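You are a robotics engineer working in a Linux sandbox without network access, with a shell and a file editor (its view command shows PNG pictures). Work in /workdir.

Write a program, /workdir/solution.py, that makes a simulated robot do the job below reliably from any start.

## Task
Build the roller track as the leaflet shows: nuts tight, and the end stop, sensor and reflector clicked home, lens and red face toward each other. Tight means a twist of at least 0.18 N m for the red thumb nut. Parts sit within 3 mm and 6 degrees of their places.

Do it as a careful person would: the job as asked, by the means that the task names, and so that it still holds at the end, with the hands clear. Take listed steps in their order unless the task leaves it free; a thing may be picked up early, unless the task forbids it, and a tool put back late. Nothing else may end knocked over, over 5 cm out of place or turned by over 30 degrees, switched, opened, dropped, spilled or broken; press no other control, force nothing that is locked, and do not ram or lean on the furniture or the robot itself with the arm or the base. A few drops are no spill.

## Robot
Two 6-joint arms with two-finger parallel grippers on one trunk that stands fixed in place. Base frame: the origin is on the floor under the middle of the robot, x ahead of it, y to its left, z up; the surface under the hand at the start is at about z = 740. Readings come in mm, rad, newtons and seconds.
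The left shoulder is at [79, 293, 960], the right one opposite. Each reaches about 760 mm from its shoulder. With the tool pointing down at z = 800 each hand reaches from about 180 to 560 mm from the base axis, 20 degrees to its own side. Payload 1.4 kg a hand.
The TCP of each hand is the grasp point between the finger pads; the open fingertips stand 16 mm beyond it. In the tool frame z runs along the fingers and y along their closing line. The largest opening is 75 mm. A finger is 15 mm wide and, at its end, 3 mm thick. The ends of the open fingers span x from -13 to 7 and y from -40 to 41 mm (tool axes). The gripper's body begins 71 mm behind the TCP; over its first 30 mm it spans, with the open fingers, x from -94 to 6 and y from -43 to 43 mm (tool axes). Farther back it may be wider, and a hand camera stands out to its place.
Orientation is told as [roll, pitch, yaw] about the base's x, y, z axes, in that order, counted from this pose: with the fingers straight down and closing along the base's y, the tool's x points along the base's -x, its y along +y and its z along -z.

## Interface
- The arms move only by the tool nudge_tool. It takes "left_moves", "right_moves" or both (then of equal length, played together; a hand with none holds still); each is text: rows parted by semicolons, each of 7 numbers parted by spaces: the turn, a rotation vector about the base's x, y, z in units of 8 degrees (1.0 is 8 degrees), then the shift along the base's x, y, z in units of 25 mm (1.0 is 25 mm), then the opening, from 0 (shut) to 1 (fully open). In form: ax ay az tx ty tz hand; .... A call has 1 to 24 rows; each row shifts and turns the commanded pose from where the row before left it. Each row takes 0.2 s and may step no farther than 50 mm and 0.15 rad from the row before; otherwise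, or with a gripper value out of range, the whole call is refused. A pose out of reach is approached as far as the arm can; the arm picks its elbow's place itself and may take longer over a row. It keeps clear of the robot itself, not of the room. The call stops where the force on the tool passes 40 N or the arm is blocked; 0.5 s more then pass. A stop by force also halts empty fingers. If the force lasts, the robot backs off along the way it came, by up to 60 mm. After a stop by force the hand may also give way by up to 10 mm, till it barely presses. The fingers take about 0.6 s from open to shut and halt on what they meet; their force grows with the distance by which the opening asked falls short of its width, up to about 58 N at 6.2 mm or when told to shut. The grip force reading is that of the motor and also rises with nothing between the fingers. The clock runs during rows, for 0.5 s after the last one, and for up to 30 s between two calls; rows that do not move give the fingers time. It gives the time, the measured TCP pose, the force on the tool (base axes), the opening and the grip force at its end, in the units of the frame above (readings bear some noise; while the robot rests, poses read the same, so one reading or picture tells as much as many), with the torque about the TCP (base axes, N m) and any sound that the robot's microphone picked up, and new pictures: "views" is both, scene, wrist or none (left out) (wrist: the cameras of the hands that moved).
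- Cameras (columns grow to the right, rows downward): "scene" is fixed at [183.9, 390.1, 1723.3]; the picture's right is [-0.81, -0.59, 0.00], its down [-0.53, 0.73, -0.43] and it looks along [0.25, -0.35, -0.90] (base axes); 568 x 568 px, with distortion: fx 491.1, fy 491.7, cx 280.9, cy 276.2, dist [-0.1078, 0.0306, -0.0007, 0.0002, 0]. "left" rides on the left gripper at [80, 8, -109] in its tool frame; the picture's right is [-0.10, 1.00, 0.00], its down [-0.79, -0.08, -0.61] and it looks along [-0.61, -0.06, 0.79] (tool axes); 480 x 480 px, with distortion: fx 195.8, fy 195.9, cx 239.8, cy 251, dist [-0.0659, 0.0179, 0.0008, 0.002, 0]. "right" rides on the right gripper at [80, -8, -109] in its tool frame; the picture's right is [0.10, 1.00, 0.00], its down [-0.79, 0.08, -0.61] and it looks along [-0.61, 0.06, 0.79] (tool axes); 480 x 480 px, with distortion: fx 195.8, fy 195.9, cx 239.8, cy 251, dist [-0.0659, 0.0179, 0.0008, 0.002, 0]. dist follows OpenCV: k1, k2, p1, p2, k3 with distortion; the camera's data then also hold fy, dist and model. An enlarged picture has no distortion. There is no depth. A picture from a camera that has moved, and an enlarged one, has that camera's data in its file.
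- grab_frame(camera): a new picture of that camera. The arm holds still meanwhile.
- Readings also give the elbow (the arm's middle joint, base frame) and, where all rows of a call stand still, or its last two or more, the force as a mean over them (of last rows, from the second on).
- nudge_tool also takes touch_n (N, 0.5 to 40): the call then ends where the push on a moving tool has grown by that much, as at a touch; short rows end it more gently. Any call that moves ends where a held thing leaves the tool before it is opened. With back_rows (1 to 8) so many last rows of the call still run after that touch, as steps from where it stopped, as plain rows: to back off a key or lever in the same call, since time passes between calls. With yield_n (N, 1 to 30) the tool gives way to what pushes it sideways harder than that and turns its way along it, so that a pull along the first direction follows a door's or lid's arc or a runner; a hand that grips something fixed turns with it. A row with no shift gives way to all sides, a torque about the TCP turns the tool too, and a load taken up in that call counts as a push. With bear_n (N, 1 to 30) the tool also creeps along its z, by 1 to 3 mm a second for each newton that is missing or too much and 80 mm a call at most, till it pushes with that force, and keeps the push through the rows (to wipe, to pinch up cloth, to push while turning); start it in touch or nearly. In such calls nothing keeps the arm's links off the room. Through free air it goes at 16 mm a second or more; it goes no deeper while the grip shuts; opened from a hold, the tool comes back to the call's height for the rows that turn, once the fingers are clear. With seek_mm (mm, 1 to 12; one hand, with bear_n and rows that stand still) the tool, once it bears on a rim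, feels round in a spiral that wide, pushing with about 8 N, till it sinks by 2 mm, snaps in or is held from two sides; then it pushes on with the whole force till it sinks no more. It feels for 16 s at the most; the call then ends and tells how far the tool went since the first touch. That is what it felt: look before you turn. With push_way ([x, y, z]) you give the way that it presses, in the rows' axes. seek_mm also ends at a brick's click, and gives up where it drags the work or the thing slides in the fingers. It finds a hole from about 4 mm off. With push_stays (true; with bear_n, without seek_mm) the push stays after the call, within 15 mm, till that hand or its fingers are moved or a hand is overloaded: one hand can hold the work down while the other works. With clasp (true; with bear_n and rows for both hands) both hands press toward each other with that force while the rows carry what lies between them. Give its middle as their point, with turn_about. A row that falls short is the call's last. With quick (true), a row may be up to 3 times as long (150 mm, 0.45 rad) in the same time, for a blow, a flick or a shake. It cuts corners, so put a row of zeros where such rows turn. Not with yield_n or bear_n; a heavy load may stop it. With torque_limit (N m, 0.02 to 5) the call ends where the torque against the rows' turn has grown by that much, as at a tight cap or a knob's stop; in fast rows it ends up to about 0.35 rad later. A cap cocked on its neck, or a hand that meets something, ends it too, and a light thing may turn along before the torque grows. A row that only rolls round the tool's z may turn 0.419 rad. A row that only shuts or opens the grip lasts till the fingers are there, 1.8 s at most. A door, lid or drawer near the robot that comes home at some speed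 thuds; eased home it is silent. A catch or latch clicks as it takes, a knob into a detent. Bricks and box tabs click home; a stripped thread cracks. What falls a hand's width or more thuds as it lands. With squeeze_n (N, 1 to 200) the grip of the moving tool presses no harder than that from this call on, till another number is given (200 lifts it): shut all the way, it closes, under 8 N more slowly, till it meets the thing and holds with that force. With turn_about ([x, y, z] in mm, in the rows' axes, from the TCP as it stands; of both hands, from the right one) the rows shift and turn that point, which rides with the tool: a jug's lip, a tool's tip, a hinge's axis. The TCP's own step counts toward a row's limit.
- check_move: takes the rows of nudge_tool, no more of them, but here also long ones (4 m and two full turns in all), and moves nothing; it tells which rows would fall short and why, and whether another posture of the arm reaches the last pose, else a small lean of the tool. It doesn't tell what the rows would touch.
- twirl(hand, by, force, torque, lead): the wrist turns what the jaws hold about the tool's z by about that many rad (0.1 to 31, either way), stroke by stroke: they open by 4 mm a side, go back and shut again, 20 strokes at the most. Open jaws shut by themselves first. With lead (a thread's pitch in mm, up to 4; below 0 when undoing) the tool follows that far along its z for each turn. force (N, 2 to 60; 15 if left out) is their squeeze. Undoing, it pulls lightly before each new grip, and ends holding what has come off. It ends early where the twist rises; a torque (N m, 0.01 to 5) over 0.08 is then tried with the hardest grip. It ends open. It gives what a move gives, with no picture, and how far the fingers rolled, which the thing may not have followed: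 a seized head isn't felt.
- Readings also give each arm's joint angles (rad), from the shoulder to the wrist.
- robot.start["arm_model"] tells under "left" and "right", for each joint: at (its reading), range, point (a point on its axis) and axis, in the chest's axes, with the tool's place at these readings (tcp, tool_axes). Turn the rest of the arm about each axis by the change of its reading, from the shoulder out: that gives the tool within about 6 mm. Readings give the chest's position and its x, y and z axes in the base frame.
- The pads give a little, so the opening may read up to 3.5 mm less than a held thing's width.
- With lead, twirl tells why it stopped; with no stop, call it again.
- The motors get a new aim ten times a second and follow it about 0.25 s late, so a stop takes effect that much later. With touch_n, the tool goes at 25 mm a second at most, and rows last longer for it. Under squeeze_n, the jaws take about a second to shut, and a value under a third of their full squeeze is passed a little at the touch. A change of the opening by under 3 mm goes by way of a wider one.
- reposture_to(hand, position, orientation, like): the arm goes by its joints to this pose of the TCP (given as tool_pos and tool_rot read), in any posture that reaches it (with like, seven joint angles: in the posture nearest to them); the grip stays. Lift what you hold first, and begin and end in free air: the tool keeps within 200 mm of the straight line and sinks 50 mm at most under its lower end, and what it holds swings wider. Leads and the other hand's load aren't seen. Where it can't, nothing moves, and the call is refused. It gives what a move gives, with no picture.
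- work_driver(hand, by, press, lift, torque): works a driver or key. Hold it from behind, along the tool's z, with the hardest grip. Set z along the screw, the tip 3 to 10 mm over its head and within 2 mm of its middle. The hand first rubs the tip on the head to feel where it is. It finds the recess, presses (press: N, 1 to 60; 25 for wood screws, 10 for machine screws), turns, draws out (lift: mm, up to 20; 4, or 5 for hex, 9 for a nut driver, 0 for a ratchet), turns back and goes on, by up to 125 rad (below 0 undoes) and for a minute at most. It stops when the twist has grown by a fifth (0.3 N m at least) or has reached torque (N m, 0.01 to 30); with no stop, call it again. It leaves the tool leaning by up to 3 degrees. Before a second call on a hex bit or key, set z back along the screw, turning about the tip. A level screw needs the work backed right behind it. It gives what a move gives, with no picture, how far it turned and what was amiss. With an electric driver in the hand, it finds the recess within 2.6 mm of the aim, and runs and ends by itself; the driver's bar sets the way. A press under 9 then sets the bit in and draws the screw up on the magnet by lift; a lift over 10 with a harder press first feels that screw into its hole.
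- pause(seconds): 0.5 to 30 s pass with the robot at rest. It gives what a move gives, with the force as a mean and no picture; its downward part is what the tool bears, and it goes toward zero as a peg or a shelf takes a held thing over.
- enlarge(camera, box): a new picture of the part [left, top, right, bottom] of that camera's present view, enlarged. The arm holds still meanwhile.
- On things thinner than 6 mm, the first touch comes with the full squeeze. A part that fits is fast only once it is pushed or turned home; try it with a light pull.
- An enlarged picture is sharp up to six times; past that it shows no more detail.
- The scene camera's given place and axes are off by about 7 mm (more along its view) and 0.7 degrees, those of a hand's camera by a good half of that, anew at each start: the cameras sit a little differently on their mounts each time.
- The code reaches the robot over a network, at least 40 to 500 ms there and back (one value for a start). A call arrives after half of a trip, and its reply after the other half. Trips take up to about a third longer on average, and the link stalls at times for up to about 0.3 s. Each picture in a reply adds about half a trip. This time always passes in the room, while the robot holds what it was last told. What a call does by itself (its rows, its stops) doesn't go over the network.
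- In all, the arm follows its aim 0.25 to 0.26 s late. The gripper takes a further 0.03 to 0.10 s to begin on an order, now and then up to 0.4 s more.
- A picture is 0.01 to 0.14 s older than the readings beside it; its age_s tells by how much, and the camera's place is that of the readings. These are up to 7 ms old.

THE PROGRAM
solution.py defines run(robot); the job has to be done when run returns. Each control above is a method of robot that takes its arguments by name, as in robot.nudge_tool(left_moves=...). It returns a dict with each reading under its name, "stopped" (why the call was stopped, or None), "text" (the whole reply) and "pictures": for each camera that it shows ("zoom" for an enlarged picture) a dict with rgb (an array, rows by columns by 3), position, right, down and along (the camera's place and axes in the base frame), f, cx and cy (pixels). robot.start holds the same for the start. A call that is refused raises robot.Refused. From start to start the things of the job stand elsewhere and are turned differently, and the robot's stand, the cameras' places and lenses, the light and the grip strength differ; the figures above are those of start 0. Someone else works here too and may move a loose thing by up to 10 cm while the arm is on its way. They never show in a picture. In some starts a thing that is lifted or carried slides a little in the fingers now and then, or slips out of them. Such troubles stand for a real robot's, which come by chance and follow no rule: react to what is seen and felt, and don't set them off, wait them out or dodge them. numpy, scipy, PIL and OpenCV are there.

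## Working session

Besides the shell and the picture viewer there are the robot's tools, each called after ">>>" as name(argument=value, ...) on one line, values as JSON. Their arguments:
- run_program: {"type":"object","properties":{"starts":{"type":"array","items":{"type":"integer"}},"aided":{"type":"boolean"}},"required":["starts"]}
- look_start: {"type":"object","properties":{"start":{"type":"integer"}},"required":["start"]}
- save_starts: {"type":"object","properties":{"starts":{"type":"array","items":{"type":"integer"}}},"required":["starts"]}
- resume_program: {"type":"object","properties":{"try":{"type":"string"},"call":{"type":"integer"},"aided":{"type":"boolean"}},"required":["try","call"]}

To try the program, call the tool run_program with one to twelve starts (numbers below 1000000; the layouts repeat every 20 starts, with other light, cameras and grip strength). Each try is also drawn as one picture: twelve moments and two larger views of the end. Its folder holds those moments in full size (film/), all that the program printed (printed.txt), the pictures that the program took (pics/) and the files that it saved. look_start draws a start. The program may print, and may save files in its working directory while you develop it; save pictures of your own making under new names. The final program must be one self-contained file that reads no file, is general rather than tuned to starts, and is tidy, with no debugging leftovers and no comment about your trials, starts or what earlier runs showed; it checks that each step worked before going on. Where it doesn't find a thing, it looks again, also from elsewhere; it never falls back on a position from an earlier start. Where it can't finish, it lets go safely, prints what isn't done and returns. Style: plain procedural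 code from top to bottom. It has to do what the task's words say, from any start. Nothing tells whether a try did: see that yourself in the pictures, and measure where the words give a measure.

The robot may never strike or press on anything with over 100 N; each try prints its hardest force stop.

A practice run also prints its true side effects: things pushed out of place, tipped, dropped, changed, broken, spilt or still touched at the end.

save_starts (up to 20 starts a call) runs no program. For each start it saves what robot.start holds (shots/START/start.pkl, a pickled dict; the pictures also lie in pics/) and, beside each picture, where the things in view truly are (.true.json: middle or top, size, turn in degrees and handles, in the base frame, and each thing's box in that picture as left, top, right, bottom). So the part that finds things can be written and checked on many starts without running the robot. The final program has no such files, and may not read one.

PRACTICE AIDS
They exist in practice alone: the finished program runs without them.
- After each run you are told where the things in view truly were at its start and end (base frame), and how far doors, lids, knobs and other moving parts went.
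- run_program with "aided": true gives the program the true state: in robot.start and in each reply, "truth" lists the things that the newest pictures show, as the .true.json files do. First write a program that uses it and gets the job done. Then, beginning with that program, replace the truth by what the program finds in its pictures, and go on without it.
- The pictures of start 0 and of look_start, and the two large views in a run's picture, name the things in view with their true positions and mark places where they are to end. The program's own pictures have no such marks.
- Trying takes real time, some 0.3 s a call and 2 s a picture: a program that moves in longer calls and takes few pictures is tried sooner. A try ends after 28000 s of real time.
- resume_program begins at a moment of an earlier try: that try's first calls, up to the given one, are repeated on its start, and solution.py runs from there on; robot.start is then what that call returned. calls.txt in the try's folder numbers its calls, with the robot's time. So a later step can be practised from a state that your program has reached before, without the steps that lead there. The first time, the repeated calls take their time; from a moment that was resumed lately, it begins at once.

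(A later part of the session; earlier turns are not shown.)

```bash
cd /workdir && cat src/f_motion.py src/g_survey.py
```

```text
# ---------------------------------------------------------------- moving

STICTION = np.array([5, 14, 10, 7, 8, 8]) * 1e-3
STIFFNESS = np.array([80, 80, 80, 10, 10, 10]) * 1e3
SCATTER = np.array([25, 40, 40, 30, 25, 30]) * 1e-4
JOINT_STEP = np.array([0.09, 0.08, 0.09, 0.12, 0.12, 0.4])
TRAVEL_HEIGHT = 125.0


class Trouble(Exception):
    """A step did not work out."""


def tool_pose(position, heading=0.0, pitch=0.0, roll=0.0):
    """Fingers down, then leaning forward by pitch, with forward turned to heading."""
    return shift(*position) @ rot_z(heading) @ rot_y(-pitch) @ rot_z(roll) @ TOOL_DOWN


def strain(hand, T):
    """How awkward a tool pose (or each of a stack) is for an arm: about 0 to 3, infinite where out of reach."""
    q = joints_for(hand, T) - arms[hand]['offsets']
    base, elbow, yaw = q[..., 0], q[..., 2], q[..., 4]
    spare = np.minimum(q - JOINT_LOW, JOINT_HIGH - q)[..., [1, 3, 4, 5]].min(-1)
    off_trunk = T[..., 0, 3] - 190 * T[..., 0, 2] - 235 + 0.6 * np.maximum(T[..., 2, 3] - 790, 0)
    cost = 2 * ramp(elbow, 1.1, 0.45) ** 2 + ramp(elbow, 2.2, 2.8) + ramp(spare, 0.3, 0.06) + 0.3 * np.abs(yaw - np.pi / 2)
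    cost = cost + ramp(base, 0.7, 1.25) + ramp(off_trunk, 35, 0)
    return np.where((elbow < 0.45) | (elbow > 2.8) | (spare < 0.06) | (np.abs(base) > 1.25) | (off_trunk < 0), np.inf, cost)


def toward_shoulder(hand, T):
    return unit(np.array([60, 300 * SIDE[hand], T[2, 3]]) - T[:3, 3])


def raised(hand, T, height):
    """The tool pose T lifted, and drawn in or leant as far as the arm's reach demands."""
    back = toward_shoulder(hand, T)
    for step in range(30):
        for lean in (0, 0.01 * step):
            pose = nudged(T, np.r_[height * UP + 5 * step * back, lean * np.cross(UP, back)])
            if strain(hand, pose) < 2.6 + 0.05 * step:
                return pose
    raise Trouble('there is no way up from here')


def line(hand, start, goal):
    """Joint angles along a straight line of the tool."""
    d = gap(goal, start)
    count = int(np.linalg.norm(d[:3]) / 8 + np.linalg.norm(d[3:]) / 0.05) + 1
    return [joints_for(hand, nudged(start, d * k / count)) for k in range(1, count + 1)]


def paced(hand, path, speed, rate):
    """The path from the present joints on, cut into rows that the arm can follow; speed and rate are in mm and rad a row."""
    corners = np.array([true_joints(hand), *path])
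    fine = np.vstack([np.linspace(a, b, int(np.abs(b - a).max() / 0.03) + 1, endpoint=False)
                      for a, b in zip(corners, corners[1:])] + [corners[-1]])
    poses = [forward(hand, q) for q in fine]
    steps = np.array([gap(b, a) for a, b in zip(poses, poses[1:])])
    slow = np.where(fine[1:, 2] < 0.9, 0.6, 1)
    cost = np.max([np.linalg.norm(steps[:, :3], axis=1) / speed, np.linalg.norm(steps[:, 3:], axis=1) / rate,
                   np.abs(np.diff(fine, axis=0) / JOINT_STEP).max(1) / slow], axis=0)
    clock = np.r_[0, np.cumsum(cost + 1e-9)]
    count = int(clock[-1]) + 1 + (clock[-1] > 0.5) + (clock[-1] > 3)
    shares = np.minimum(np.minimum(np.arange(1, count + 1) * 0.5, np.arange(count, 0, -1) * 0.4), 1)
    times = np.cumsum(shares) / shares.sum() * clock[-1]
    return np.stack([np.interp(times, clock, fine[:, j]) for j in range(6)], 1)


def weight_lead(hand, q):
    return arms[hand]['weight'] * jacobian(hand, q)[1][2] / STIFFNESS


def aims_for(hand, rows, push):
    """The commands that take the true joints through these rows, against stiction and backlash, and build up a push."""
    arm, aims = arms[hand], []
    moved_to, aim = true_joints(hand), arm['aim'] - arm['push']
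    for k, q in enumerate(rows, 1):
        moving = np.abs(q - moved_to) > 0.0006
        arm['way'] = np.where(moving, np.sign(q - moved_to), 0 if arm['loaded'] else arm['way'])
        fresh = q - arm['offsets'] - arm['wobble'] + arm['sag'] + weight_lead(hand, q)
        fresh += np.where(moving, arm['way'] * (arm['stick'] + arm['backlash']), arm['play'] * arm['backlash'])
        aim = np.where(moving | arm['loaded'], fresh, aim)
        moved_to, arm['loaded'] = np.where(moving, q, moved_to), False
        aims.append(aim + arm['push'] + (push - arm['push']) * k / len(rows))
    arm['push'] = push
    return aims


def rows_for(hand, aims, opening=None, quick=False):
    arm, rows = arms[hand], []
    opening = arm['opening'] if opening is None else opening
    for aim in aims:
        aim = np.clip(aim, JOINT_LOW + [0, 0, 0.12, 0, 0, 0], JOINT_HIGH)
        d = gap(forward(hand, aim), forward(hand, arm['aim']))
        parts = int(max(np.linalg.norm(d[:3]) / 49, np.linalg.norm(d[3:]) / (0.44 if quick else 0.148))) + 1
        rows += [np.r_[np.degrees(d[3:]) / 8 / parts, d[:3] / 25 / parts, opening / 75]] * parts
        arm['aim'] = aim
    return rows


def lose_aim(hand):
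    """The robot has shifted its command by itself, to about where the tool is."""
    arms[hand].update(aim=arms[hand]['read'], push=np.zeros(6), astray=True)


def restate_aim(hand):
    """Gives the command outright, which rows cannot do."""
    q = arms[hand]['aim']
    T = forward(hand, q) @ TOOL_DOWN
    try:
        reply = take_readings(session['robot'].reposture_to(hand=hand, position=T[:3, 3].tolist(), like=np.insert(q, 2, 0).tolist(),
                                                            orientation=Rotation.from_matrix(T[:3, :3]).as_euler('xyz').tolist()))
    except session['robot'].Refused:
        return
    arms[hand]['astray'] = False
    if reply['stopped']:
        lose_aim(hand)


def take_back(hand, rows):
    """These rows were not played after all."""
    T = forward(hand, arms[hand]['aim'])
    for row in rows[::-1]:
        T = nudged(T, -np.r_[25 * row[3:6], np.radians(8 * row[:3])])
    arms[hand].update(aim=joints_for(hand, T), astray=True, loaded=True)


def play(rows, **options):
    """Sends rows for one hand or both."""
    count = max(len(r) for r in rows.values())
    rows = {hand: r + [np.r_[np.zeros(6), r[-1][6]]] * (count - len(r)) for hand, r in rows.items()}
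    for first in range(0, count, 24):
        texts = {hand + '_moves': ';'.join(' '.join(f'{v:.5f}' for v in row) for row in r[first:first + 24])
                 for hand, r in rows.items()}
        try:
            reply = take_readings(session['robot'].nudge_tool(**texts, **options))
        except session['robot'].Refused as refusal:
            for hand in rows:
                take_back(hand, rows[hand][first:])
            raise Trouble(f'a move was refused: {refusal}') from None
        short = re.search(r'out of reach.*?row (\d+)', reply['text'])
        for hand in rows:
            arms[hand]['opening'] = 75 * rows[hand][0][6]
            if reply['stopped']:
                lose_aim(hand)
            elif short:
                take_back(hand, rows[hand][first + int(short[1]) - 1:])
        if short or reply['stopped']:
            raise Trouble('the arm did not get there: ' + (reply['stopped'] or short[0]))


def learn_lag(hand, before, goal):
    """Learns from an arrival in free air how far each joint stays behind its command."""
    arm = arms[hand]
    if arm['astray']:
        restate_aim(hand)
        return
    short = np.clip(goal - true_joints(hand), -0.015, 0.015) * (np.abs(goal - before) > 0.0006)
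    arm['sag'] = arm['sag'] + (0.25 + 0.4 * ramp(np.abs(goal - before).sum(), 0.1, 1)) * short
    arm['stick'] = np.clip(arm['stick'] + 0.15 * short * arm['way'], 0.3 * STICTION, 2.5 * STICTION)


def follow(paths, speed=36, opening=None, pushes=None, rate=0.11):
    """Takes hands along joint paths.  Where they touch something, pushes gives what each joint is to lead by."""
    rows, before, quick = {}, {}, rate > 0.14
    for hand, path in paths.items():
        before[hand] = true_joints(hand)
        aims = aims_for(hand, paced(hand, path, speed, rate), pushes[hand] if pushes else np.zeros(6))
        rows[hand] = rows_for(hand, aims + aims[-1:], opening, quick)
        arms[hand]['loaded'] = bool(pushes)
    play(rows, **({'quick': True} if quick else {}))
    for hand, path in paths.items():
        note('arrive', hand, before[hand], path[-1], pushes)
        if not pushes:
            learn_lag(hand, before[hand], path[-1])


def push_for(hand, force, point=None):
    """What the joints have to lead by for the tool to push with this force at a point."""
    T, J = jacobian(hand, true_joints(hand))
    lever = np.zeros(3) if point is None else point - T[:3, 3]
    return J.T @ np.r_[force, np.cross(lever, force)] / STIFFNESS


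def slide(hand, goal, speed=12, force=None, point=None):
    follow({hand: line(hand, where(hand), goal)}, speed, pushes=None if force is None else {hand: push_for(hand, force, point)})


def settle(hand, goal, points, tolerance, upright=0.4, tries=4):
    """Brings points that ride on the tool to where the tool pose goal has them.  Tells whether they are there.

    A joint that breaks loose overshoots a little, so as few joints are moved as will do."""
    weights = np.r_[1, 1, upright, 25, 25, 25]
    for attempt in range(tries + 1):
        q = true_joints(hand)
        T, J = jacobian(hand, q)
        misses = np.array([weights * gap(goal @ shift(*point), T @ shift(*point)) for point in points])
        close = np.linalg.norm(misses, axis=1).max() < tolerance
        if close or attempt == tries:
            return close
        slopes, best = np.vstack([weights[:, None] * carried(J, T, T @ shift(*point)) for point in points]), np.inf
        for chosen in list(product((0, 1), repeat=6))[1:]:
            A = slopes * chosen
            step = np.linalg.solve(A.T @ A + 100 * np.eye(6), A.T @ misses.ravel())
            expected = np.sum((misses.ravel() - A @ step) ** 2) + np.sum((A * SCATTER) ** 2)
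            if expected < best and np.abs(step) @ chosen > 0.0007:
                best, aim = expected, q + step
        follow({hand: [aim]}, 12)


def relax(hands):
    follow({hand: [true_joints(hand)] for hand in hands}, pushes={hand: np.zeros(6) for hand in hands})


def set_fingers(openings, **options):
    play({hand: rows_for(hand, [arms[hand]['aim']] * 2, opening) for hand, opening in openings.items()}, **options)


def out_of(T, length):
    """The tool pose T drawn upward in the plane of the pads."""
    return shift(*length * unit(UP - T[2, 1] * T[:3, 1])) @ T


def at_travel_height(hand, T):
    points = [(0, 0, 18), (95, 0, -94), (95, 0, -124)]
    if arms[hand]['holds']:
        points = np.vstack([points, apply(relative(arms[hand]['holds'], hand), frames[arms[hand]['holds']]['model']['points'])])
    return raised(hand, T, max(0, TABLE + TRAVEL_HEIGHT - apply(T, points)[:, 2].min()))


def route(hand, goal):
    """A path to a tool pose: straight if that is close by, else up, across and down."""
    now = where(hand)
    d = gap(goal, now)
    if np.linalg.norm(d[:2]) < 25 and np.abs(joints_for(hand, goal) - true_joints(hand))[4:].max() < 0.25:
        return line(hand, now, goal)
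    top = at_travel_height(hand, goal)
    return line(hand, now, at_travel_height(hand, now)) + [joints_for(hand, top)] + line(hand, top, goal)


def rest_pose(hand):
    return tool_pose((300, 450 * SIDE[hand], 960), 20 * SIDE[hand], 10)


def stand_aside(hand):
    if np.linalg.norm(gap(rest_pose(hand), where(hand))[:3]) > 40:
        follow({hand: route(hand, rest_pose(hand))})


def other(hand):
    return HANDS[hand == 'left']


def skeleton(hand, q):
    """Points along an arm and through its hand."""
    T, joints = chain(hand, q)[:2]
    corners = np.vstack([joints[2:5], apply(T, [(-44, 0, -90), (0, 0, 0), (80, 0, -109)])])
    return np.vstack([np.linspace(a, b, 7) for a, b in zip(corners, corners[1:])])


def travel(hand, goal, opening=None):
    stand_aside(other(hand))
    follow({hand: route(hand, goal)}, opening=opening)


# ---------------------------------------------------------------- finding things

MAP_X, MAP_Y, MAP_CELL = np.arange(240, 1000, 2.5), np.arange(-760, 760, 2.5), 2.5
SURVEY = ((372, 270, 1075, 0, 20, 0), (400, 190, 980, -40, 5, -25), (450, 170, 920, -5, 30, -50), (350, 180, 930, -25, 30, 25),
          (480, 290, 960, -25, 0, -70), (460, 380, 980, -10, 25, 30), (380, 440, 990, 5, 15, -15))


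# For each kind: the colours and the height of its top, that top's size, and the turns to try.
KINDS = {'plate': ((GREY,), 12, (339, 215), (0, 180)),
         'holder': ((WOOD,), 6, (190, 70), (0, 180)),
         'cradle': ((WOOD, ORANGE, GREY), 20, (256, 124), (0,)),
         'rail': ((BLUE,), 22, (280, 18), (0,)),
         'strip': ((YELLOW,), 8, (280, 17), (0,)),
         'nut': ((RED,), 10, (24, 24), (0,)),
         'steel': ((GREY,), 9, (104, 16), (0,)),
         'orange': ((ORANGE,), 9, (104, 18), (0,)),
         'stop': ((BLACK,), 50, (50, 10), (0,)),
         'reflector': ((BLACK, RED), 66, (23, 12), (0, 180)),
         'sensor': ((YELLOW,), 66, (22, 22), (0, 30, 60))}
ROLLERS = ('steel', 'orange')
MODELS = {'plate': plate_model(), 'holder': holder_model(), 'cradle': cradle_model(), 'rail': rail_model(),
          'strip': strip_model(), 'nut': nut_model(), 'sensor': sensor_model(), 'stop': stop_model(),
          'reflector': reflector_model(), 'steel': roller_model(GREY), 'orange': roller_model(ORANGE)}
LOOSE = ('rail 1', 'rail 2', 'strip 1', 'strip 2', 'sensor', 'nut 1', 'nut 2', 'nut 3', 'nut 4')


def kind_of(name):
    return name.split()[0]


def riders(name):
    return [thing for thing in things() if frames[thing]['parent'] == name]


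def unhidden(view):
    """A mask of the pixels that no arm hides."""
    if 'unhidden' not in view:
        grid = np.stack(np.meshgrid(*(np.arange(2, size, 5) for size in view['size'])), -1)
        hidden = cast_rays(rays(view, grid).reshape(-1, 3), view['bodies'])[3].reshape(grid.shape[:2]) >= 0
        view['unhidden'] = cv2.resize(1 - cv2.dilate(hidden.astype(np.uint8), np.ones((3, 3))), tuple(view['size'].tolist()))
    return view['unhidden']


def unexplained(view, colours):
    """A mask of the pixels that show neither an arm nor a known thing of these colours."""
    mask = unhidden(view).copy()
    for thing in things():
        pixels = pixels_of(view, thing, frames[thing]['model']['points'][::3])
        sought = frames[thing]['parent'] in ('cradle', 'holder') and not frames[frames[thing]['parent']]['model']
        if len(pixels) and frames[thing]['model']['colours'] & set(colours) and not sought:
            outline = cv2.convexHull(np.round(pixels).astype(np.int32))
            cv2.fillConvexPoly(mask, outline, 0)
            cv2.polylines(mask, [outline], True, 0, 5)
    return mask.astype(np.float32)


def top_view(views, colours, height):
    """A map of how much the views agree to see these colours at a height above the table."""
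    cells = np.stack([*np.meshgrid(MAP_X[::4], MAP_Y[::4], indexing='ij'), np.zeros((len(MAP_X) // 4, len(MAP_Y) // 4))], -1)
    cells += (1.5 * MAP_CELL, 1.5 * MAP_CELL, where('table')[2, 3] + height)
    total, weights = 0, 0
    for view in views:
        camera = where(view['frame'])
        seen = apply(inverse(camera), cells)
        pixels = project(view, seen)
        usable = inside(view, pixels, 2) & (seen[..., 2] > 0.4 * np.linalg.norm(seen, axis=2))
        sharpness = ((camera[2, 3] - cells[..., 2]) / (seen ** 2).sum(2) * 300) ** 2
        weight = cv2.erode(usable.astype(np.uint8), np.ones((3, 3))) * np.minimum(sharpness, 0.6)
        weight, pixels = (cv2.resize(a.astype(np.float32), None, fx=4, fy=4) for a in (weight, pixels))
        weight = weight * lookup(unexplained(view, colours), pixels)
        total = total + weight * lookup(view['maps'][list(colours)].max(0), pixels)
        weights = weights + weight
    return total / (weights + 0.02)


def map_cells(T, length, width):
    """The cells of the map within a rectangle round the pose T."""
    x, y = MAP_X[:, None] - T[0, 3], MAP_Y[None] - T[1, 3]
    return (np.abs(x * T[0, 0] + y * T[1, 0]) < length / 2) & (np.abs(x * T[0, 1] + y * T[1, 1]) < width / 2)


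def best_rectangle(image, length, width, rim):
    """The score and pose of the rectangle that is fullest inside and emptiest round its rim."""
    best = 0.0, np.eye(4)
    half = int(np.hypot(length / 2 + rim, width / 2 + rim) / MAP_CELL) + 1
    x, y = MAP_CELL * np.mgrid[-half:half + 1, -half:half + 1]
    for yaw in np.arange(0, 180, 3 if length > 5 * width else 6 if length > width else 180):
        c, s = rot_z(yaw)[:2, 0]
        outside = np.maximum(np.abs(x * c + y * s) - length / 2, np.abs(y * c - x * s) - width / 2)
        core, ring = ramp(outside, 1.5, -1.5), (outside > 2) & (outside < rim)
        score = cv2.filter2D(image, -1, (core / core.sum() - ring / ring.sum()).astype(np.float32), borderType=cv2.BORDER_CONSTANT)
        i, j = np.unravel_index(score.argmax(), score.shape)
        if score[i, j] > best[0]:
            best = score[i, j], shift(MAP_X[i], MAP_Y[j]) @ rot_z(yaw)
    return best


def best_views(views, name, count):
    """Those views that show a thing largest."""
    points, sizes = frames[name]['model']['points'][::5], []
    for view in views:
        pixels = pixels_of(view, name, points)
        pixels = pixels[inside(view, pixels)]
        shown = lookup(unhidden(view), pixels[None]).sum() / len(points) if len(pixels) else 0
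        eye = where(view['frame'])[:3, 3] - where(name)[:3, 3]
        sizes.append(shown * eye[2] / (eye @ eye))
    return [views[k] for k in np.argsort(sizes)[::-1][:count] if sizes[k] > max(sizes) / count]


def agreement(views, names):
    """How much of the things' outlines their best views confirm."""
    fits = [try_fit(view, name) for name in names for view in best_views(views, name, 3)]
    return sum(fit['share'] * fit['count'] for fit in fits) / (5 + sum(fit['count'] for fit in fits))


def lay(name, pose):
    """Enters a thing as lying on the table, roughly at this pose."""
    put(name, 'table', pose, LYING, MODELS[kind_of(name)])
    if name == 'plate':
        doubt(name, (15, 15, 0, 0, 0, 0.06))
    if name == 'sensor':
        doubt(name, (0, 0, 3, 0, 0, 0.2))
    if name == 'holder' and 'stop' not in frames:
        put('stop', name, shift(65, 0, 6) @ rot_z(90), (0.5, 0.5, 0.3, 0.02, 0.02, 0.02), MODELS['stop'])
        put('reflector', name, shift(-70, 0, 6) @ rot_z(-90), (0.5, 0.5, 0.3, 0.02, 0.02, 0.04), MODELS['reflector'])


def find(name, views, near=None):
    """Looks for a thing on the table, anywhere or near a place, and measures it in the views."""
    colours, height, (length, width), turns = KINDS[kind_of(name)]
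    if name in frames:
        frames[name]['model'] = None
    image = top_view(views, colours, height)
    if near is not None:
        image *= map_cells(near, length + 260, length + 260)
    note('map', name, image)
    for _ in range(3):
        score, pose = best_rectangle(image, length, width, 8 + width / 6)
        if score < 0.15:
            break
        pose, scores = shift(0, 0, height * (kind_of(name) in ROLLERS)) @ pose, []
        for turn in turns:
            lay(name, pose @ rot_z(turn))
            scores.append(agreement(views, [name] + riders(name)))
        note('candidate', name, score, pose, scores)
        if max(scores) > 0.5:
            lay(name, pose @ rot_z(turns[np.argmax(scores)]))
            for thing in [name] + riders(name):
                for view in best_views(views, thing, 14 if thing == 'plate' else 6):
                    measure(view, thing, view['frame'])
            return True
        frames[name]['model'] = None
        image *= ~map_cells(pose, length, width + 10)
    return False


def find_rollers(views):
    """Tells the rollers in the cradle by their colour."""
    orange = top_view(views, (ORANGE,), 22)
    poses = [shift(x, 0, 20.3) @ rot_z(90) for x in CRADLE_NOTCHES]
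    order = np.argsort([-orange[map_cells(where('cradle') @ pose, 80, 10)].mean() for pose in poses])
    names = ['orange 1', 'orange 2'] + [f'steel {k}' for k in range(1, 6)]
    for name, notch in zip(names, order):
        put(name, 'cradle', poses[notch], (0.6, 2, 0.2, 0.003, 0.001, 0.01), MODELS[kind_of(name)])
    for name in names:
        for view in best_views(views, name, 2):
            measure(view, name, view['frame'])


def find_table(views):
    green = cv2.morphologyEx((top_view(views, (GREEN,), 0) > 0.6).astype(np.uint8), cv2.MORPH_OPEN, np.ones((7, 7)))
    outline = max(cv2.findContours(green, cv2.RETR_EXTERNAL, cv2.CHAIN_APPROX_SIMPLE)[0], key=cv2.contourArea)
    frames['table']['model'] = table_model(cv2.boxPoints(cv2.minAreaRect(outline))[:, ::-1] * MAP_CELL + (MAP_X[0], MAP_Y[0]))


def survey(hands=HANDS, aside=0):
    """Views of the whole table."""
    views = []
    for x, y, z, heading, pitch, roll in SURVEY:
        follow({hand: route(hand, tool_pose((x - aside, (y + aside) * SIDE[hand], z), heading * SIDE[hand], pitch + aside / 3,
                                            roll * SIDE[hand])) for hand in hands})
        views += [snap(hand) for hand in hands]
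    return views


def find_everything():
    for aside in (0, 30):
        views = survey(HANDS, aside)
        for view in views[:4]:
            measure_fingers(view)
        if 'plate' in things() or find('plate', views):
            find_table(views)
            for name in ('holder', 'cradle') + LOOSE:
                if name not in things() and find(name, views) and name == 'cradle':
                    find_rollers(views)
        missing = [name for name in ('plate', 'holder', 'cradle') + LOOSE if name not in things()]
        if not missing:
            return
    raise Trouble('not found: ' + ', '.join(missing))
```

```bash
cd /workdir && cat src/h_plan.py src/i_handle.py
```

```text
# ---------------------------------------------------------------- planning grips and places

def clearance(model, points):
    """About the least distance from the points to a model; below zero inside it."""
    least = 1e3
    for solid in model['solids']:
        near = points[((points - solid['centre']) ** 2).sum(1) < (solid['reach'] + 45) ** 2]
        if len(near) and 'planes' in solid:
            least = min(least, (near @ solid['planes'][:, :3].T + solid['planes'][:, 3]).max(1).min())
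        elif len(near):
            along = (near - solid['centre']) @ solid['axis']
            out = np.linalg.norm(near - solid['centre'] - along[:, None] * solid['axis'], axis=1)
            least = min(least, np.maximum(np.abs(along) - solid['half'], out - solid['radius']).min())
    return least


def room(model, T, but=()):
    """How near a model at the pose T comes to each thing round it."""
    points, gaps = apply(T, model['points'][::4]), {}
    for name in things():
        if name not in but:
            pose, shape = where(name), frames[name]['model']
            theirs = apply(pose, shape['points'][::4])
            if np.all(theirs.min(0) < points.max(0) + 45) and np.all(theirs.max(0) > points.min(0) - 45):
                gaps[name] = min(clearance(shape, apply(inverse(pose), points)), clearance(model, apply(inverse(T), theirs)))
    return gaps


def hand_room(T, opening, but, lift=90):
    """How near the hand comes to each thing on its way down to the tool pose T."""
    model = gripper_model(opening)
    gaps = {'table': apply(T, model['points'])[:, 2].min() - where('table')[2, 3]}
    for height in np.arange(0, lift + 1, 30):
        for name, distance in room(model, out_of(T, height), but).items():
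            gaps[name] = min(distance, gaps.get(name, 1e3))
    return gaps


def make_grip(point, turn, pitch, back, width, final=False, cost=0.0, spare=6):
    """A way to hold a thing at a point of it, which lies by back beyond the TCP."""
    pose = shift(*point) @ rot_z(turn) @ rot_y(-pitch) @ TOOL_DOWN @ shift(0, 0, -back)
    return {'taken': pose, 'held': pose, 'pitch': pitch, 'width': width, 'opening': width + 2 * spare,
            'loose': width + 2 * spare, 'final': final, 'cost': cost + (pitch / 50) ** 2}


def bar_grips(height, back, offset):
    """Across a rail or strip; the final ones leave a hole in sight of the hand's camera."""
    grips = [make_grip((-offset * way, 0, height), 90 - 90 * way, pitch, back, 16, True) for way in (1, -1) for pitch in range(0, 41, 10)]
    return grips + [make_grip((x, 0, height), turn, pitch, back, 16, cost=0.5 + abs(x) / 40)
                    for x in (0, 30, -30, 60, -60) for turn in (0, 180) for pitch in (0, 15, 30, 40, 50)]


def rail_grips():
    """Rails that are too far to take across are fetched by a tooth, with the fingers in its notches."""
    return bar_grips(22, 6, 30) + [make_grip((x, 0, 32), turn, pitch, 13, 25.8, cost=1 + abs(x) / 40, spare=1.3)
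                                   for x in NOTCHES[1:] - 16 for turn in (90, -90) for pitch in (*range(0, 61, 5), 63, 66)]


def strip_grips():
    """A strip that is just too far is taken with the hand leaning a little; it turns flat to the pads."""
    grips = bar_grips(8, 12, 48)
    bases = [grip for grip in grips if grip['final'] and grip['pitch'] <= 20]
    bases += [make_grip((x, 0, 8), turn, pitch, 12, 16, cost=2) for x in (0, 90, -90) for turn in (0, 180) for pitch in (0, 15)]
    for grip, lean in product(bases, (-13, -7, 7, 13)):
        held = shift(0, 0, abs(lean) / 9) @ grip['held']
        grips.append({**grip, 'held': held, 'taken': shift(0, 0, 8) @ rot_x(lean) @ shift(0, 0, -8) @ held, 'opening': 25,
                      'cost': grip['cost'] + abs(lean) / 4})
    return grips


def nut_grips():
    return [make_grip((0, 0, 9.5), turn, pitch, 11, 25.4, pitch <= 30) for turn in range(0, 360, 15) for pitch in (0, 15, 30, 40, 47, 52)]


def roller_grips():
    """A roller is round, so the hand may lean aside by more when it sets it down than when it takes it."""
    grips = [make_grip((0, 0, 0), turn, pitch, 7, 18, True, spare=3.5) for turn in (0, 180) for pitch in (0, 10, 20, 30)]
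    return [{**grip, 'taken': rot_x(before) @ grip['held'], 'held': rot_x(after) @ grip['held'], 'loose': 22.5,
             'cost': grip['cost'] + (before / 25) ** 2 + (after / 30) ** 2}
            for grip in grips for before in (0, 15, -15) for after in range(-30, 31, 10)]


def post_grips(point, widths, skews=(0,)):
    """Round the head of a standing thing, whose widths across the ways of closing are given; it turns flat to the pads."""
    grips = [make_grip(point, turn, pitch, 6, width, pitch <= 30, spare=7) for turn, width in widths.items()
             for pitch in (0, 10, 20, 30, 45, 55, 65, 72)]
    return [{**grip, 'taken': rot_z(skew) @ grip['held'], 'opening': grip['opening'] + abs(skew) / 4, 'cost': grip['cost'] + abs(skew) / 10}
            for grip in grips for skew in skews]


GRIPS = {'rail': rail_grips(), 'strip': strip_grips(), 'nut': nut_grips(), 'steel': roller_grips(), 'orange': roller_grips(),
         'sensor': post_grips((-1, 0, 66), {0: 19.2, 180: 19.2, 90: 23, -90: 23}, (0, 15, -15, 30, -30)),
         'reflector': post_grips((0.5, 0, 68), {0: 22.8, 180: 22.8, 90: 10.7, -90: 10.7}),
         'stop': post_grips((0, 0, 48), {0: 8, 180: 8})}


def hold_costs(hand, poses, grips, how, lift=25):
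    """For each pose of a thing and each grip, how awkward it is to have the thing 'taken' or 'held' there and above."""
    tools = np.array(poses)[:, None] @ np.array([grip[how] for grip in grips])
    return np.maximum(strain(hand, tools), strain(hand, shift(0, 0, lift) @ tools)) + [grip['cost'] / 2 for grip in grips]


def holdable(name, pose, grip, how):
    return min(hand_room(pose @ grip[how], grip['opening' if how == 'taken' else 'loose'], [name]).values()) > 0.5


def holds(name, poses, grips, how, lift, most):
    """Ways to hold a thing at any of these poses, as (cost, hand, grip): the best first, and at most so many of a pitch."""
    options = []
    for hand in HANDS:
        costs = hold_costs(hand, poses, grips, how, lift)
        options += [(costs[:, k].min(), hand, grip, poses[costs[:, k].argmin()]) for k, grip in enumerate(grips)]
    found = []
    for cost, hand, grip, pose in sorted(options, key=lambda option: option[0]):
        alike = sum(option[1] == hand and option[2]['pitch'] == grip['pitch'] for option in found)
        if cost < np.inf and alike < most and holdable(name, pose, grip, how):
            found.append((cost, hand, grip))
    return found


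def final_grips(name):
    return [grip for grip in GRIPS[kind_of(name)] if grip['final']]


def direct_plan(name, endings, pose, limit=np.inf):
    """The hand and grip that take a thing from this pose straight to one of the endings, or None."""
    firsts = np.array([hold_costs(hand, [pose], [grip], 'taken')[0, 0] for _, hand, grip in endings])
    for k in np.argsort(firsts + [2 * ending[0] for ending in endings]):
        if firsts[k] < limit and holdable(name, pose, endings[k][2], 'taken'):
            return endings[k][1:]
    return None


def on_the_table(model, pose, margin=20):
    points = apply(inverse(where('table')) @ pose, model['points'][::4]) * (1, 1, 0) - (0, 0, 15)
    planes = frames['table']['model']['solids'][0]['planes']
    return (points @ planes[:, :3].T + planes[:, 3])[:, np.abs(planes[:, 2]) < 0.5].max() < -margin


def spots(name):
    """Poses in which a thing might be set down."""
    level, turns = where('table')[2, 3], range(0, 360, 15)
    level += 9 * (kind_of(name) in ROLLERS)
    poses = [shift(x, y, level) @ rot_z(turn) for x in range(310, 620, 20) for y in range(-560, 561, 20) for turn in turns]
    if kind_of(name) == 'rail':
        poses += [where('plate') @ shift(-5, y, PLATE_TOP) @ rot_z(turn) for y in (0, 15, -15) for turn in (0, 180)]
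    strips = [thing for thing in session['fitted'] if kind_of(thing) == 'strip']
    if kind_of(name) == 'nut' and len(strips) == 2:
        poses += [where(strip) @ shift(x, 0, STRIP_HEIGHT) @ rot_z(turn) for strip in strips for x in range(-80, 81, 20) for turn in turns]
    return np.array(poses)


def free_spot(name, pose, keep_out):
    """Whether a thing can lie at this pose, well clear of others and of the spaces keep_out."""
    model = frames[name]['model']
    if any(clearance(space, apply(pose, model['points'][::4])) < 30 for space in keep_out):
        return False
    if pose[2, 3] > where('table')[2, 3] + 10:
        return min(room(model, shift(0, 0, 20) @ pose, [name]).values(), default=1e3) > 12
    return on_the_table(model, pose) and min(room(model, pose, [name]).values(), default=1e3) > 22


def best_spot(name, beginnings, endings, keep_out=()):
    """The hand, grip and spot to set a thing down with one of the beginnings, so that one of the endings can take it up."""
    poses, firsts, seconds = spots(name), [], []
    for options, costs, how in ((beginnings, firsts, 'held'), (endings, seconds, 'taken')):
        costs += [cost + hold_costs(hand, poses, [grip], how)[:, 0] for cost, hand, grip in options]
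    firsts, seconds = np.array(firsts), np.array(seconds)
    totals = firsts.min(0) + seconds.min(0) + np.linalg.norm(poses[:, :3, 3] - where(name)[:3, 3], axis=1) / 400
    tested = {}
    for k in np.argsort(totals)[:np.isfinite(totals).sum()]:
        key = (*poses[k, :3, 3], round(yaw_of(poses[k])) % 180 if kind_of(name) in ('rail', 'strip') else 0)
        if key not in tested:
            tested[key] = free_spot(name, poses[k], keep_out)
        _, hand, grip = beginnings[firsts[:, k].argmin()]
        if tested[key] and holdable(name, poses[k], grip, 'held') and holdable(name, poses[k], endings[seconds[:, k].argmin()][2], 'taken'):
            return hand, grip, poses[k]
    return None


def lookouts(hand, tool, bodies, targets):
    """Poses of the other hand from which its camera sees the targets across the view of this hand's camera, the best first."""
    poses = np.array([tool_pose(targets.mean(0) - distance * (rot_z(heading) @ rot_y(dip))[:3, 0], heading, 32 - dip)
                      for heading in range(0, 360, 15) for dip in (22, 28, 34, 42, 50, 62) for distance in (280, 330, 380, 440)])
    eyes, poses, scores = poses[:, :3, 3], poses @ shift(-80, 0, 109), 0
    usable = (poses[:, 2, 3] > TABLE + TRAVEL_HEIGHT + 18) & (eyes[:, 0] > 200) & (strain(other(hand), poses) < 1.5)
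    eyes, poses = eyes[usable], poses[usable]
    for target in targets:
        shown = [cast_rays(unit(eyes - point), [(model, shift(*-point) @ T) for model, T in bodies])[3] < 0
                 for point in target + np.array([(0, 0, -8), (0, 0, -4), (15, 0, 0), (-15, 0, 0), (0, 15, 0), (0, -15, 0)])]
        across = np.linalg.norm(np.cross(unit(eyes - target), unit(apply(tool, (80, 0, -109)) - target)), axis=1)
        scores = scores + np.sqrt(np.mean(shown, axis=0) * 300 / np.linalg.norm(eyes - target, axis=1)) * across / len(targets)
    return poses[np.argsort(0.08 * strain(other(hand), poses) - scores)]


def swept(name, goal, margin=0):
    """A model, in the base frame, of the space that a thing passes through as it slides to the pose goal."""
    model, points = new_model(), frames[name]['model']['points']
    model['points'] = np.vstack([apply(T, points) for T in (where(name), goal)])
    outline = model['points'][ConvexHull(model['points'][:, :2]).vertices, :2]
    outline += margin * unit(outline - outline.mean(0))
    add_hull(model, [(x, y, TABLE + z) for x, y in outline for z in (-20, 100)], GREY)
    return model


def movable(names):
    return all(name in LOOSE and name not in session['fitted'] for name in names)


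def hindering(tool, name):
    """What shut fingertips at a thing would meet besides it."""
    return [thing for thing, distance in hand_room(tool, 0, [name], 30).items() if distance < (0.5 if thing == 'table' else 4)]


def drag_plans(name):
    """Ways to draw a far thing nearer with shut fingertips, the best first, as (hand, tool pose, way).

    A strip is hooked from behind.  A nut is pressed on its top, and so is a rail, which has to go aslant lest it tips."""
    pose, plans = where(name), []
    for hand in HANDS:
        inward = toward_shoulder(hand, pose)
        across = pose[:3, 1] * np.sign(pose[:3, 1] @ inward)
        if kind_of(name) == 'strip':
            ways, back, tip = [across], across, 6 * UP - 13 * across
        elif kind_of(name) == 'rail':
            ways, back, tip = [unit(across + 1.7 * sign * pose[:3, 0]) for sign in (1, -1)], inward, (RAIL_HEIGHT + 2) * UP - 4 * across + 12 * pose[:3, 0]
        else:
            ways, back, tip = [rot_z(turn)[:3, :3] @ inward for turn in range(-45, 46, 15)], inward, (NUT_HEIGHT + 2) * UP - 3 * inward
        for roll in both(90):
            tools = [tool_pose(pose[:3, 3] + tip, np.degrees(np.arctan2(-back[1], -back[0])), pitch, roll) @ shift(0, 0, -16)
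                     for pitch in range(8, 72, 3)]
            costs = strain(hand, np.array(tools)) + (np.arange(8, 72, 3) / 50) ** 2
            usable = [k for k in np.nonzero(costs < np.inf)[0][:7] if movable(hindering(tools[k], name))]
            for k in {*usable[:1], *sorted(usable, key=lambda k: costs[k])[:1]}:
                plans += [(costs[k] - 2 * way @ inward, hand, tools[k], way) for way in ways]
    return [plan[1:] for plan in sorted(plans, key=lambda plan: plan[0])]


# ---------------------------------------------------------------- taking up and setting down

WEIGHTS = {'rail': 1.6, 'steel': 2.0, 'orange': 0.5, 'strip': 0.6, 'nut': 0.1, 'sensor': 0.2, 'reflector': 0.2, 'stop': 0.3}


def look(hand, *names):
    """Measures things with a hand's camera.  Tells whether the last one is as expected (None if out of sight)."""
    view = snap(hand)
    return [measure(view, name) for name in names][-1]


def landmarks():
    return ['plate'] + [name for name in session['fitted'] if kind_of(name) in ('rail', 'strip')]


def face_forward(hand, name):
    """Finds which way the sensor's lens or the reflector's red face looks."""
    view = zoom(hand, name)
    start, parent, scores = frames[name]['pose'], frames[name]['parent'], {}
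    for turn in range(0, 360, 30) if view else ():
        put(name, parent, start @ rot_z(turn), (2, 2, 1, 0.01, 0.01, 0.15))
        fit = try_fit(view, name)
        scores[turn] = likeness(view, frames[name]['model'], fit['pose']) + 0.2 * fit['share']
    note('facing', name, {k: round(float(v), 2) for k, v in scores.items()})
    put(name, parent, start @ rot_z(max(scores, key=scores.get, default=0)), (2, 2, 1, 0.01, 0.01, 0.15))
    if not (view and measure(view, name)):
        raise Trouble(f'the {name} cannot be made out')
    session['faced'].add(name)
    if abs(yaw_of(inverse(start) @ frames[name]['pose'])) > 12:
        raise Trouble(f'the {name} faces another way')


def find_again(hand, name):
    """Looks for a thing that is not where it was: from here, from higher up, then over the whole table."""
    last = where(name)
    session['faced'].discard(name)
    views = [snap(hand)]
    follow({hand: line(hand, where(hand), raised(hand, where(hand), 70))})
    views.append(snap(hand))
    if not (find(name, views, last) or find(name, survey([hand])) or find(name, survey())):
        raise Trouble(f'the {name} is lost')


def check_place(hand, name):
    """Makes sure that a thing, or at least the stand that it is in, is where it was."""
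    stand, view = frames[name]['parent'], snap(hand)
    stands = stand != 'table' and measure(view, stand)
    if not measure(view, name, slacks=() if stands and stand != 'plate' else (4, 10)) and not stands:
        find_again(hand, name if stand == 'table' else stand)
        raise Trouble(f'the {name} had moved')


def fingertips(T):
    return apply(T, [(x, 0, 16) for x in (-5.3, 5.7)])


def carry(hand, name):
    """From now on the hand holds this thing, or none."""
    arms[hand].update(holds=name, weight=WEIGHTS[kind_of(name)] if name else 0.0, loaded=True)


def take_up(hand, name, grip):
    """Takes a thing up and measures how it sits in the fingers."""
    def goal(height):
        return out_of(where(name) @ grip['taken'], height)

    over = apply(where(name), frames[name]['model']['points'])[:, 2].max() + 5 - fingertips(goal(0))[:, 2].min()
    leeway = (grip['opening'] - grip['width']) / 2
    note('take', hand, name, {k: v for k, v in grip.items() if k not in ('taken', 'held')}, where(name)[:3, 3], strain(hand, goal(0)))
    travel(hand, raised(hand, goal(over), 35), grip['opening'])
    check_place(hand, name)
    if name in ('sensor', 'reflector') and name not in session['faced']:
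        face_forward(hand, name)
    slide(hand, goal(over))
    check_place(hand, name)
    settle(hand, goal(over), [(0, 0, 12)], max(0.9, leeway / 3))
    slide(hand, goal(0), 8)
    settle(hand, goal(0), [(0, 0, 12)], 1.5, upright=1, tries=3)
    note('miss', name, gap(inverse(goal(0)) @ where(hand), np.eye(4)))
    set_fingers({hand: 0}, squeeze_n=200)
    note('width', name, arms[hand]['width'])
    if not -5 < arms[hand]['width'] - grip['width'] < 4:
        set_fingers({hand: grip['opening']})
        slide(hand, raised(hand, goal(over), 20))
        if not look(hand, name):
            find_again(hand, name)
        raise Trouble(f'the fingers missed the {name}')
    in_stand = frames[name]['parent'] != 'table'
    tie(name, hand)
    frames[name]['pose'] = inverse(grip['held']) @ grip['taken'] @ frames[name]['pose']
    confine(name, inverse(grip['held']), (1, 0, 1, 0, 1, 0))
    doubt(name, (0.4, 0.3, 0.4, 0.012, 0.015, 0.008))
    carry(hand, name)
    arms[hand]['grip'] = grip
    if in_stand:
        slide(hand, shift(0, 0, 14) @ where(hand), 5)
    slide(hand, raised(hand, where(hand), 25), 8)
    look_at_held(hand)


def has_slipped_out(hand):
    return arms[hand]['width'] < arms[hand]['grip']['width'] - 5


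def look_at_held(hand, *others):
    """Measures other things and then the held thing, which may have slid."""
    name, view = arms[hand]['holds'], snap(hand)
    if has_slipped_out(hand):
        raise Trouble(f'the {name} has slipped out')
    for thing in others:
        measure(view, thing)
    doubt(name, 0.15 * SLIDING)
    measure(view, name, slacks=() if kind_of(name) == 'steel' else (4, 10))    # reflections would mislead a wide search
    note('held', name, relative(name, hand))


def post_lookout(hand, pose, points):
    """Brings the other hand to where it can watch points of the held thing as that comes to this pose."""
    lookout, tool, model = other(hand), tool_for(hand, pose), frames[arms[hand]['holds']]['model']
    taken = np.vstack([skeleton(hand, joints_for(hand, T)) for T in (tool, where(hand), raised(hand, tool, 60))]
                      + [apply(pose, model['points'][::40])])
    for goal in lookouts(hand, tool, arm_bodies(hand, joints_for(hand, tool)) + [(model, shift(0, 0, 4) @ pose)], apply(pose, points)):
        way = np.linspace(true_joints(lookout), joints_for(lookout, goal), 5)[1:]
        if min(distance_matrix(skeleton(lookout, q), taken).min() for q in way) > 145:
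            note('lookout', lookout, goal[:3, 3], apply(goal, (80, 0, -109)) - apply(pose, points).mean(0))
            follow({lookout: route(lookout, goal)})
            look(lookout, *landmarks())
            return


def look_across(hand, name):
    """Measures a thing on the plate, enlarged, with the other hand's camera."""
    view = zoom(other(hand), name)
    return view and [measure(view, thing) for thing in landmarks() + [name]][-1]


def inspect(hand):
    """Measures the held thing against the plate with both hands' cameras."""
    look_at_held(hand, *landmarks())
    look_across(hand, arms[hand]['holds'])


def tool_for(hand, pose, height=0):
    """The tool's pose that has the held thing so high over this pose."""
    return shift(0, 0, height) @ pose @ inverse(relative(arms[hand]['holds'], hand))


def let_go(hand, parent):
    name = arms[hand]['holds']
    carry(hand, None)
    relax([hand])
    tie(name, parent)
    set_fingers({hand: arms[hand]['grip']['loose']})
    doubt(name, (1, 1, 1, 0.01, 0.01, 0.01))
    clear = out_of(where(hand), 20)
    follow({hand: line(hand, where(hand), clear) + line(hand, clear, raised(hand, clear, 25))}, 10)


def set_down(hand, pose):
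    name = arms[hand]['holds']
    note('park', name, pose[:3, 3], yaw_of(pose))
    on_plate = pose[2, 3] > where('table')[2, 3] + 10
    place = inverse(where('plate')) @ pose
    travel(hand, raised(hand, tool_for(hand, pose), 30))
    look_at_held(hand, *landmarks())
    if on_plate:
        line_up(hand, place, [(0, 0, 0)], 5, 1.8)
        pose = where('plate') @ place
    else:
        slide(hand, tool_for(hand, pose, 5))
    slide(hand, tool_for(hand, pose), 4, force=-2 * UP)
    note('landed', name, gap(where(name), pose))
    let_go(hand, 'table')
    lay(name, inverse(where('table')) @ pose)
    if not look(hand, name):
        find_again(hand, name)


def misses(name, place, points):
    """How far points of a thing are from where they belong, in the plate's axes."""
    return apply(relative(name, 'plate'), points) - apply(place, points)


def line_up(hand, place, points, height, tolerance):
    """Holds the thing so high over its place on the plate that the points are over theirs."""
    name = arms[hand]['holds']
    for _ in range(4):
        goal = tool_for(hand, where('plate') @ place, height)
        if np.linalg.norm(gap(goal, where(hand))[:3]) > 6:
            slide(hand, goal)
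        settle(hand, goal, apply(relative(name, hand), points), tolerance, tries=3)
        inspect(hand)
        miss = misses(name, place, points) - height * UP
        note('line', name, height, miss)
        if np.linalg.norm(miss * (1, 1, 0.3), axis=1).max() < 1.3 * tolerance:
            return


def drag(hand, name, tool, way, length):
    """Draws a thing a stroke nearer, with the shut fingertips behind it or on top of it."""
    touch = inverse(where(name)) @ tool
    note('drag', hand, name, where(name)[:3, 3], way, length, np.degrees(np.arccos(-tool[2, 2])), strain(hand, tool))

    def goal(height):
        return shift(0, 0, height) @ where(name) @ touch

    travel(hand, raised(hand, goal(0), 45), 0)
    check_place(hand, name)
    slide(hand, goal(14))
    check_place(hand, name)
    settle(hand, goal(14), [(0, 0, 16)], 1.8)
    force = -UP * {'strip': 0.5 + 2 * (tool[2, 2] > -0.75), 'nut': 2.5, 'rail': 5}[kind_of(name)]
    slide(hand, goal(0), 5, force)
    note('touch', name, gap(where(hand), goal(0)), arms[hand]['force'])
    slide(hand, shift(*length * way) @ goal(0), 7, force - 0.4 * force[2] * way)
    moved = (where(hand) - goal(0))[:3, 3] @ way
    relax([hand])
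    slide(hand, raised(hand, where(hand), 40))
    lay(name, shift(*moved * way) @ frames[name]['pose'])
    doubt(name, (5, 5, 0, 0, 0, 0.05))
    if not look(hand, name):
        find_again(hand, name)
    note('dragged', name, moved, where(name)[:3, 3], yaw_of(where(name)))
```

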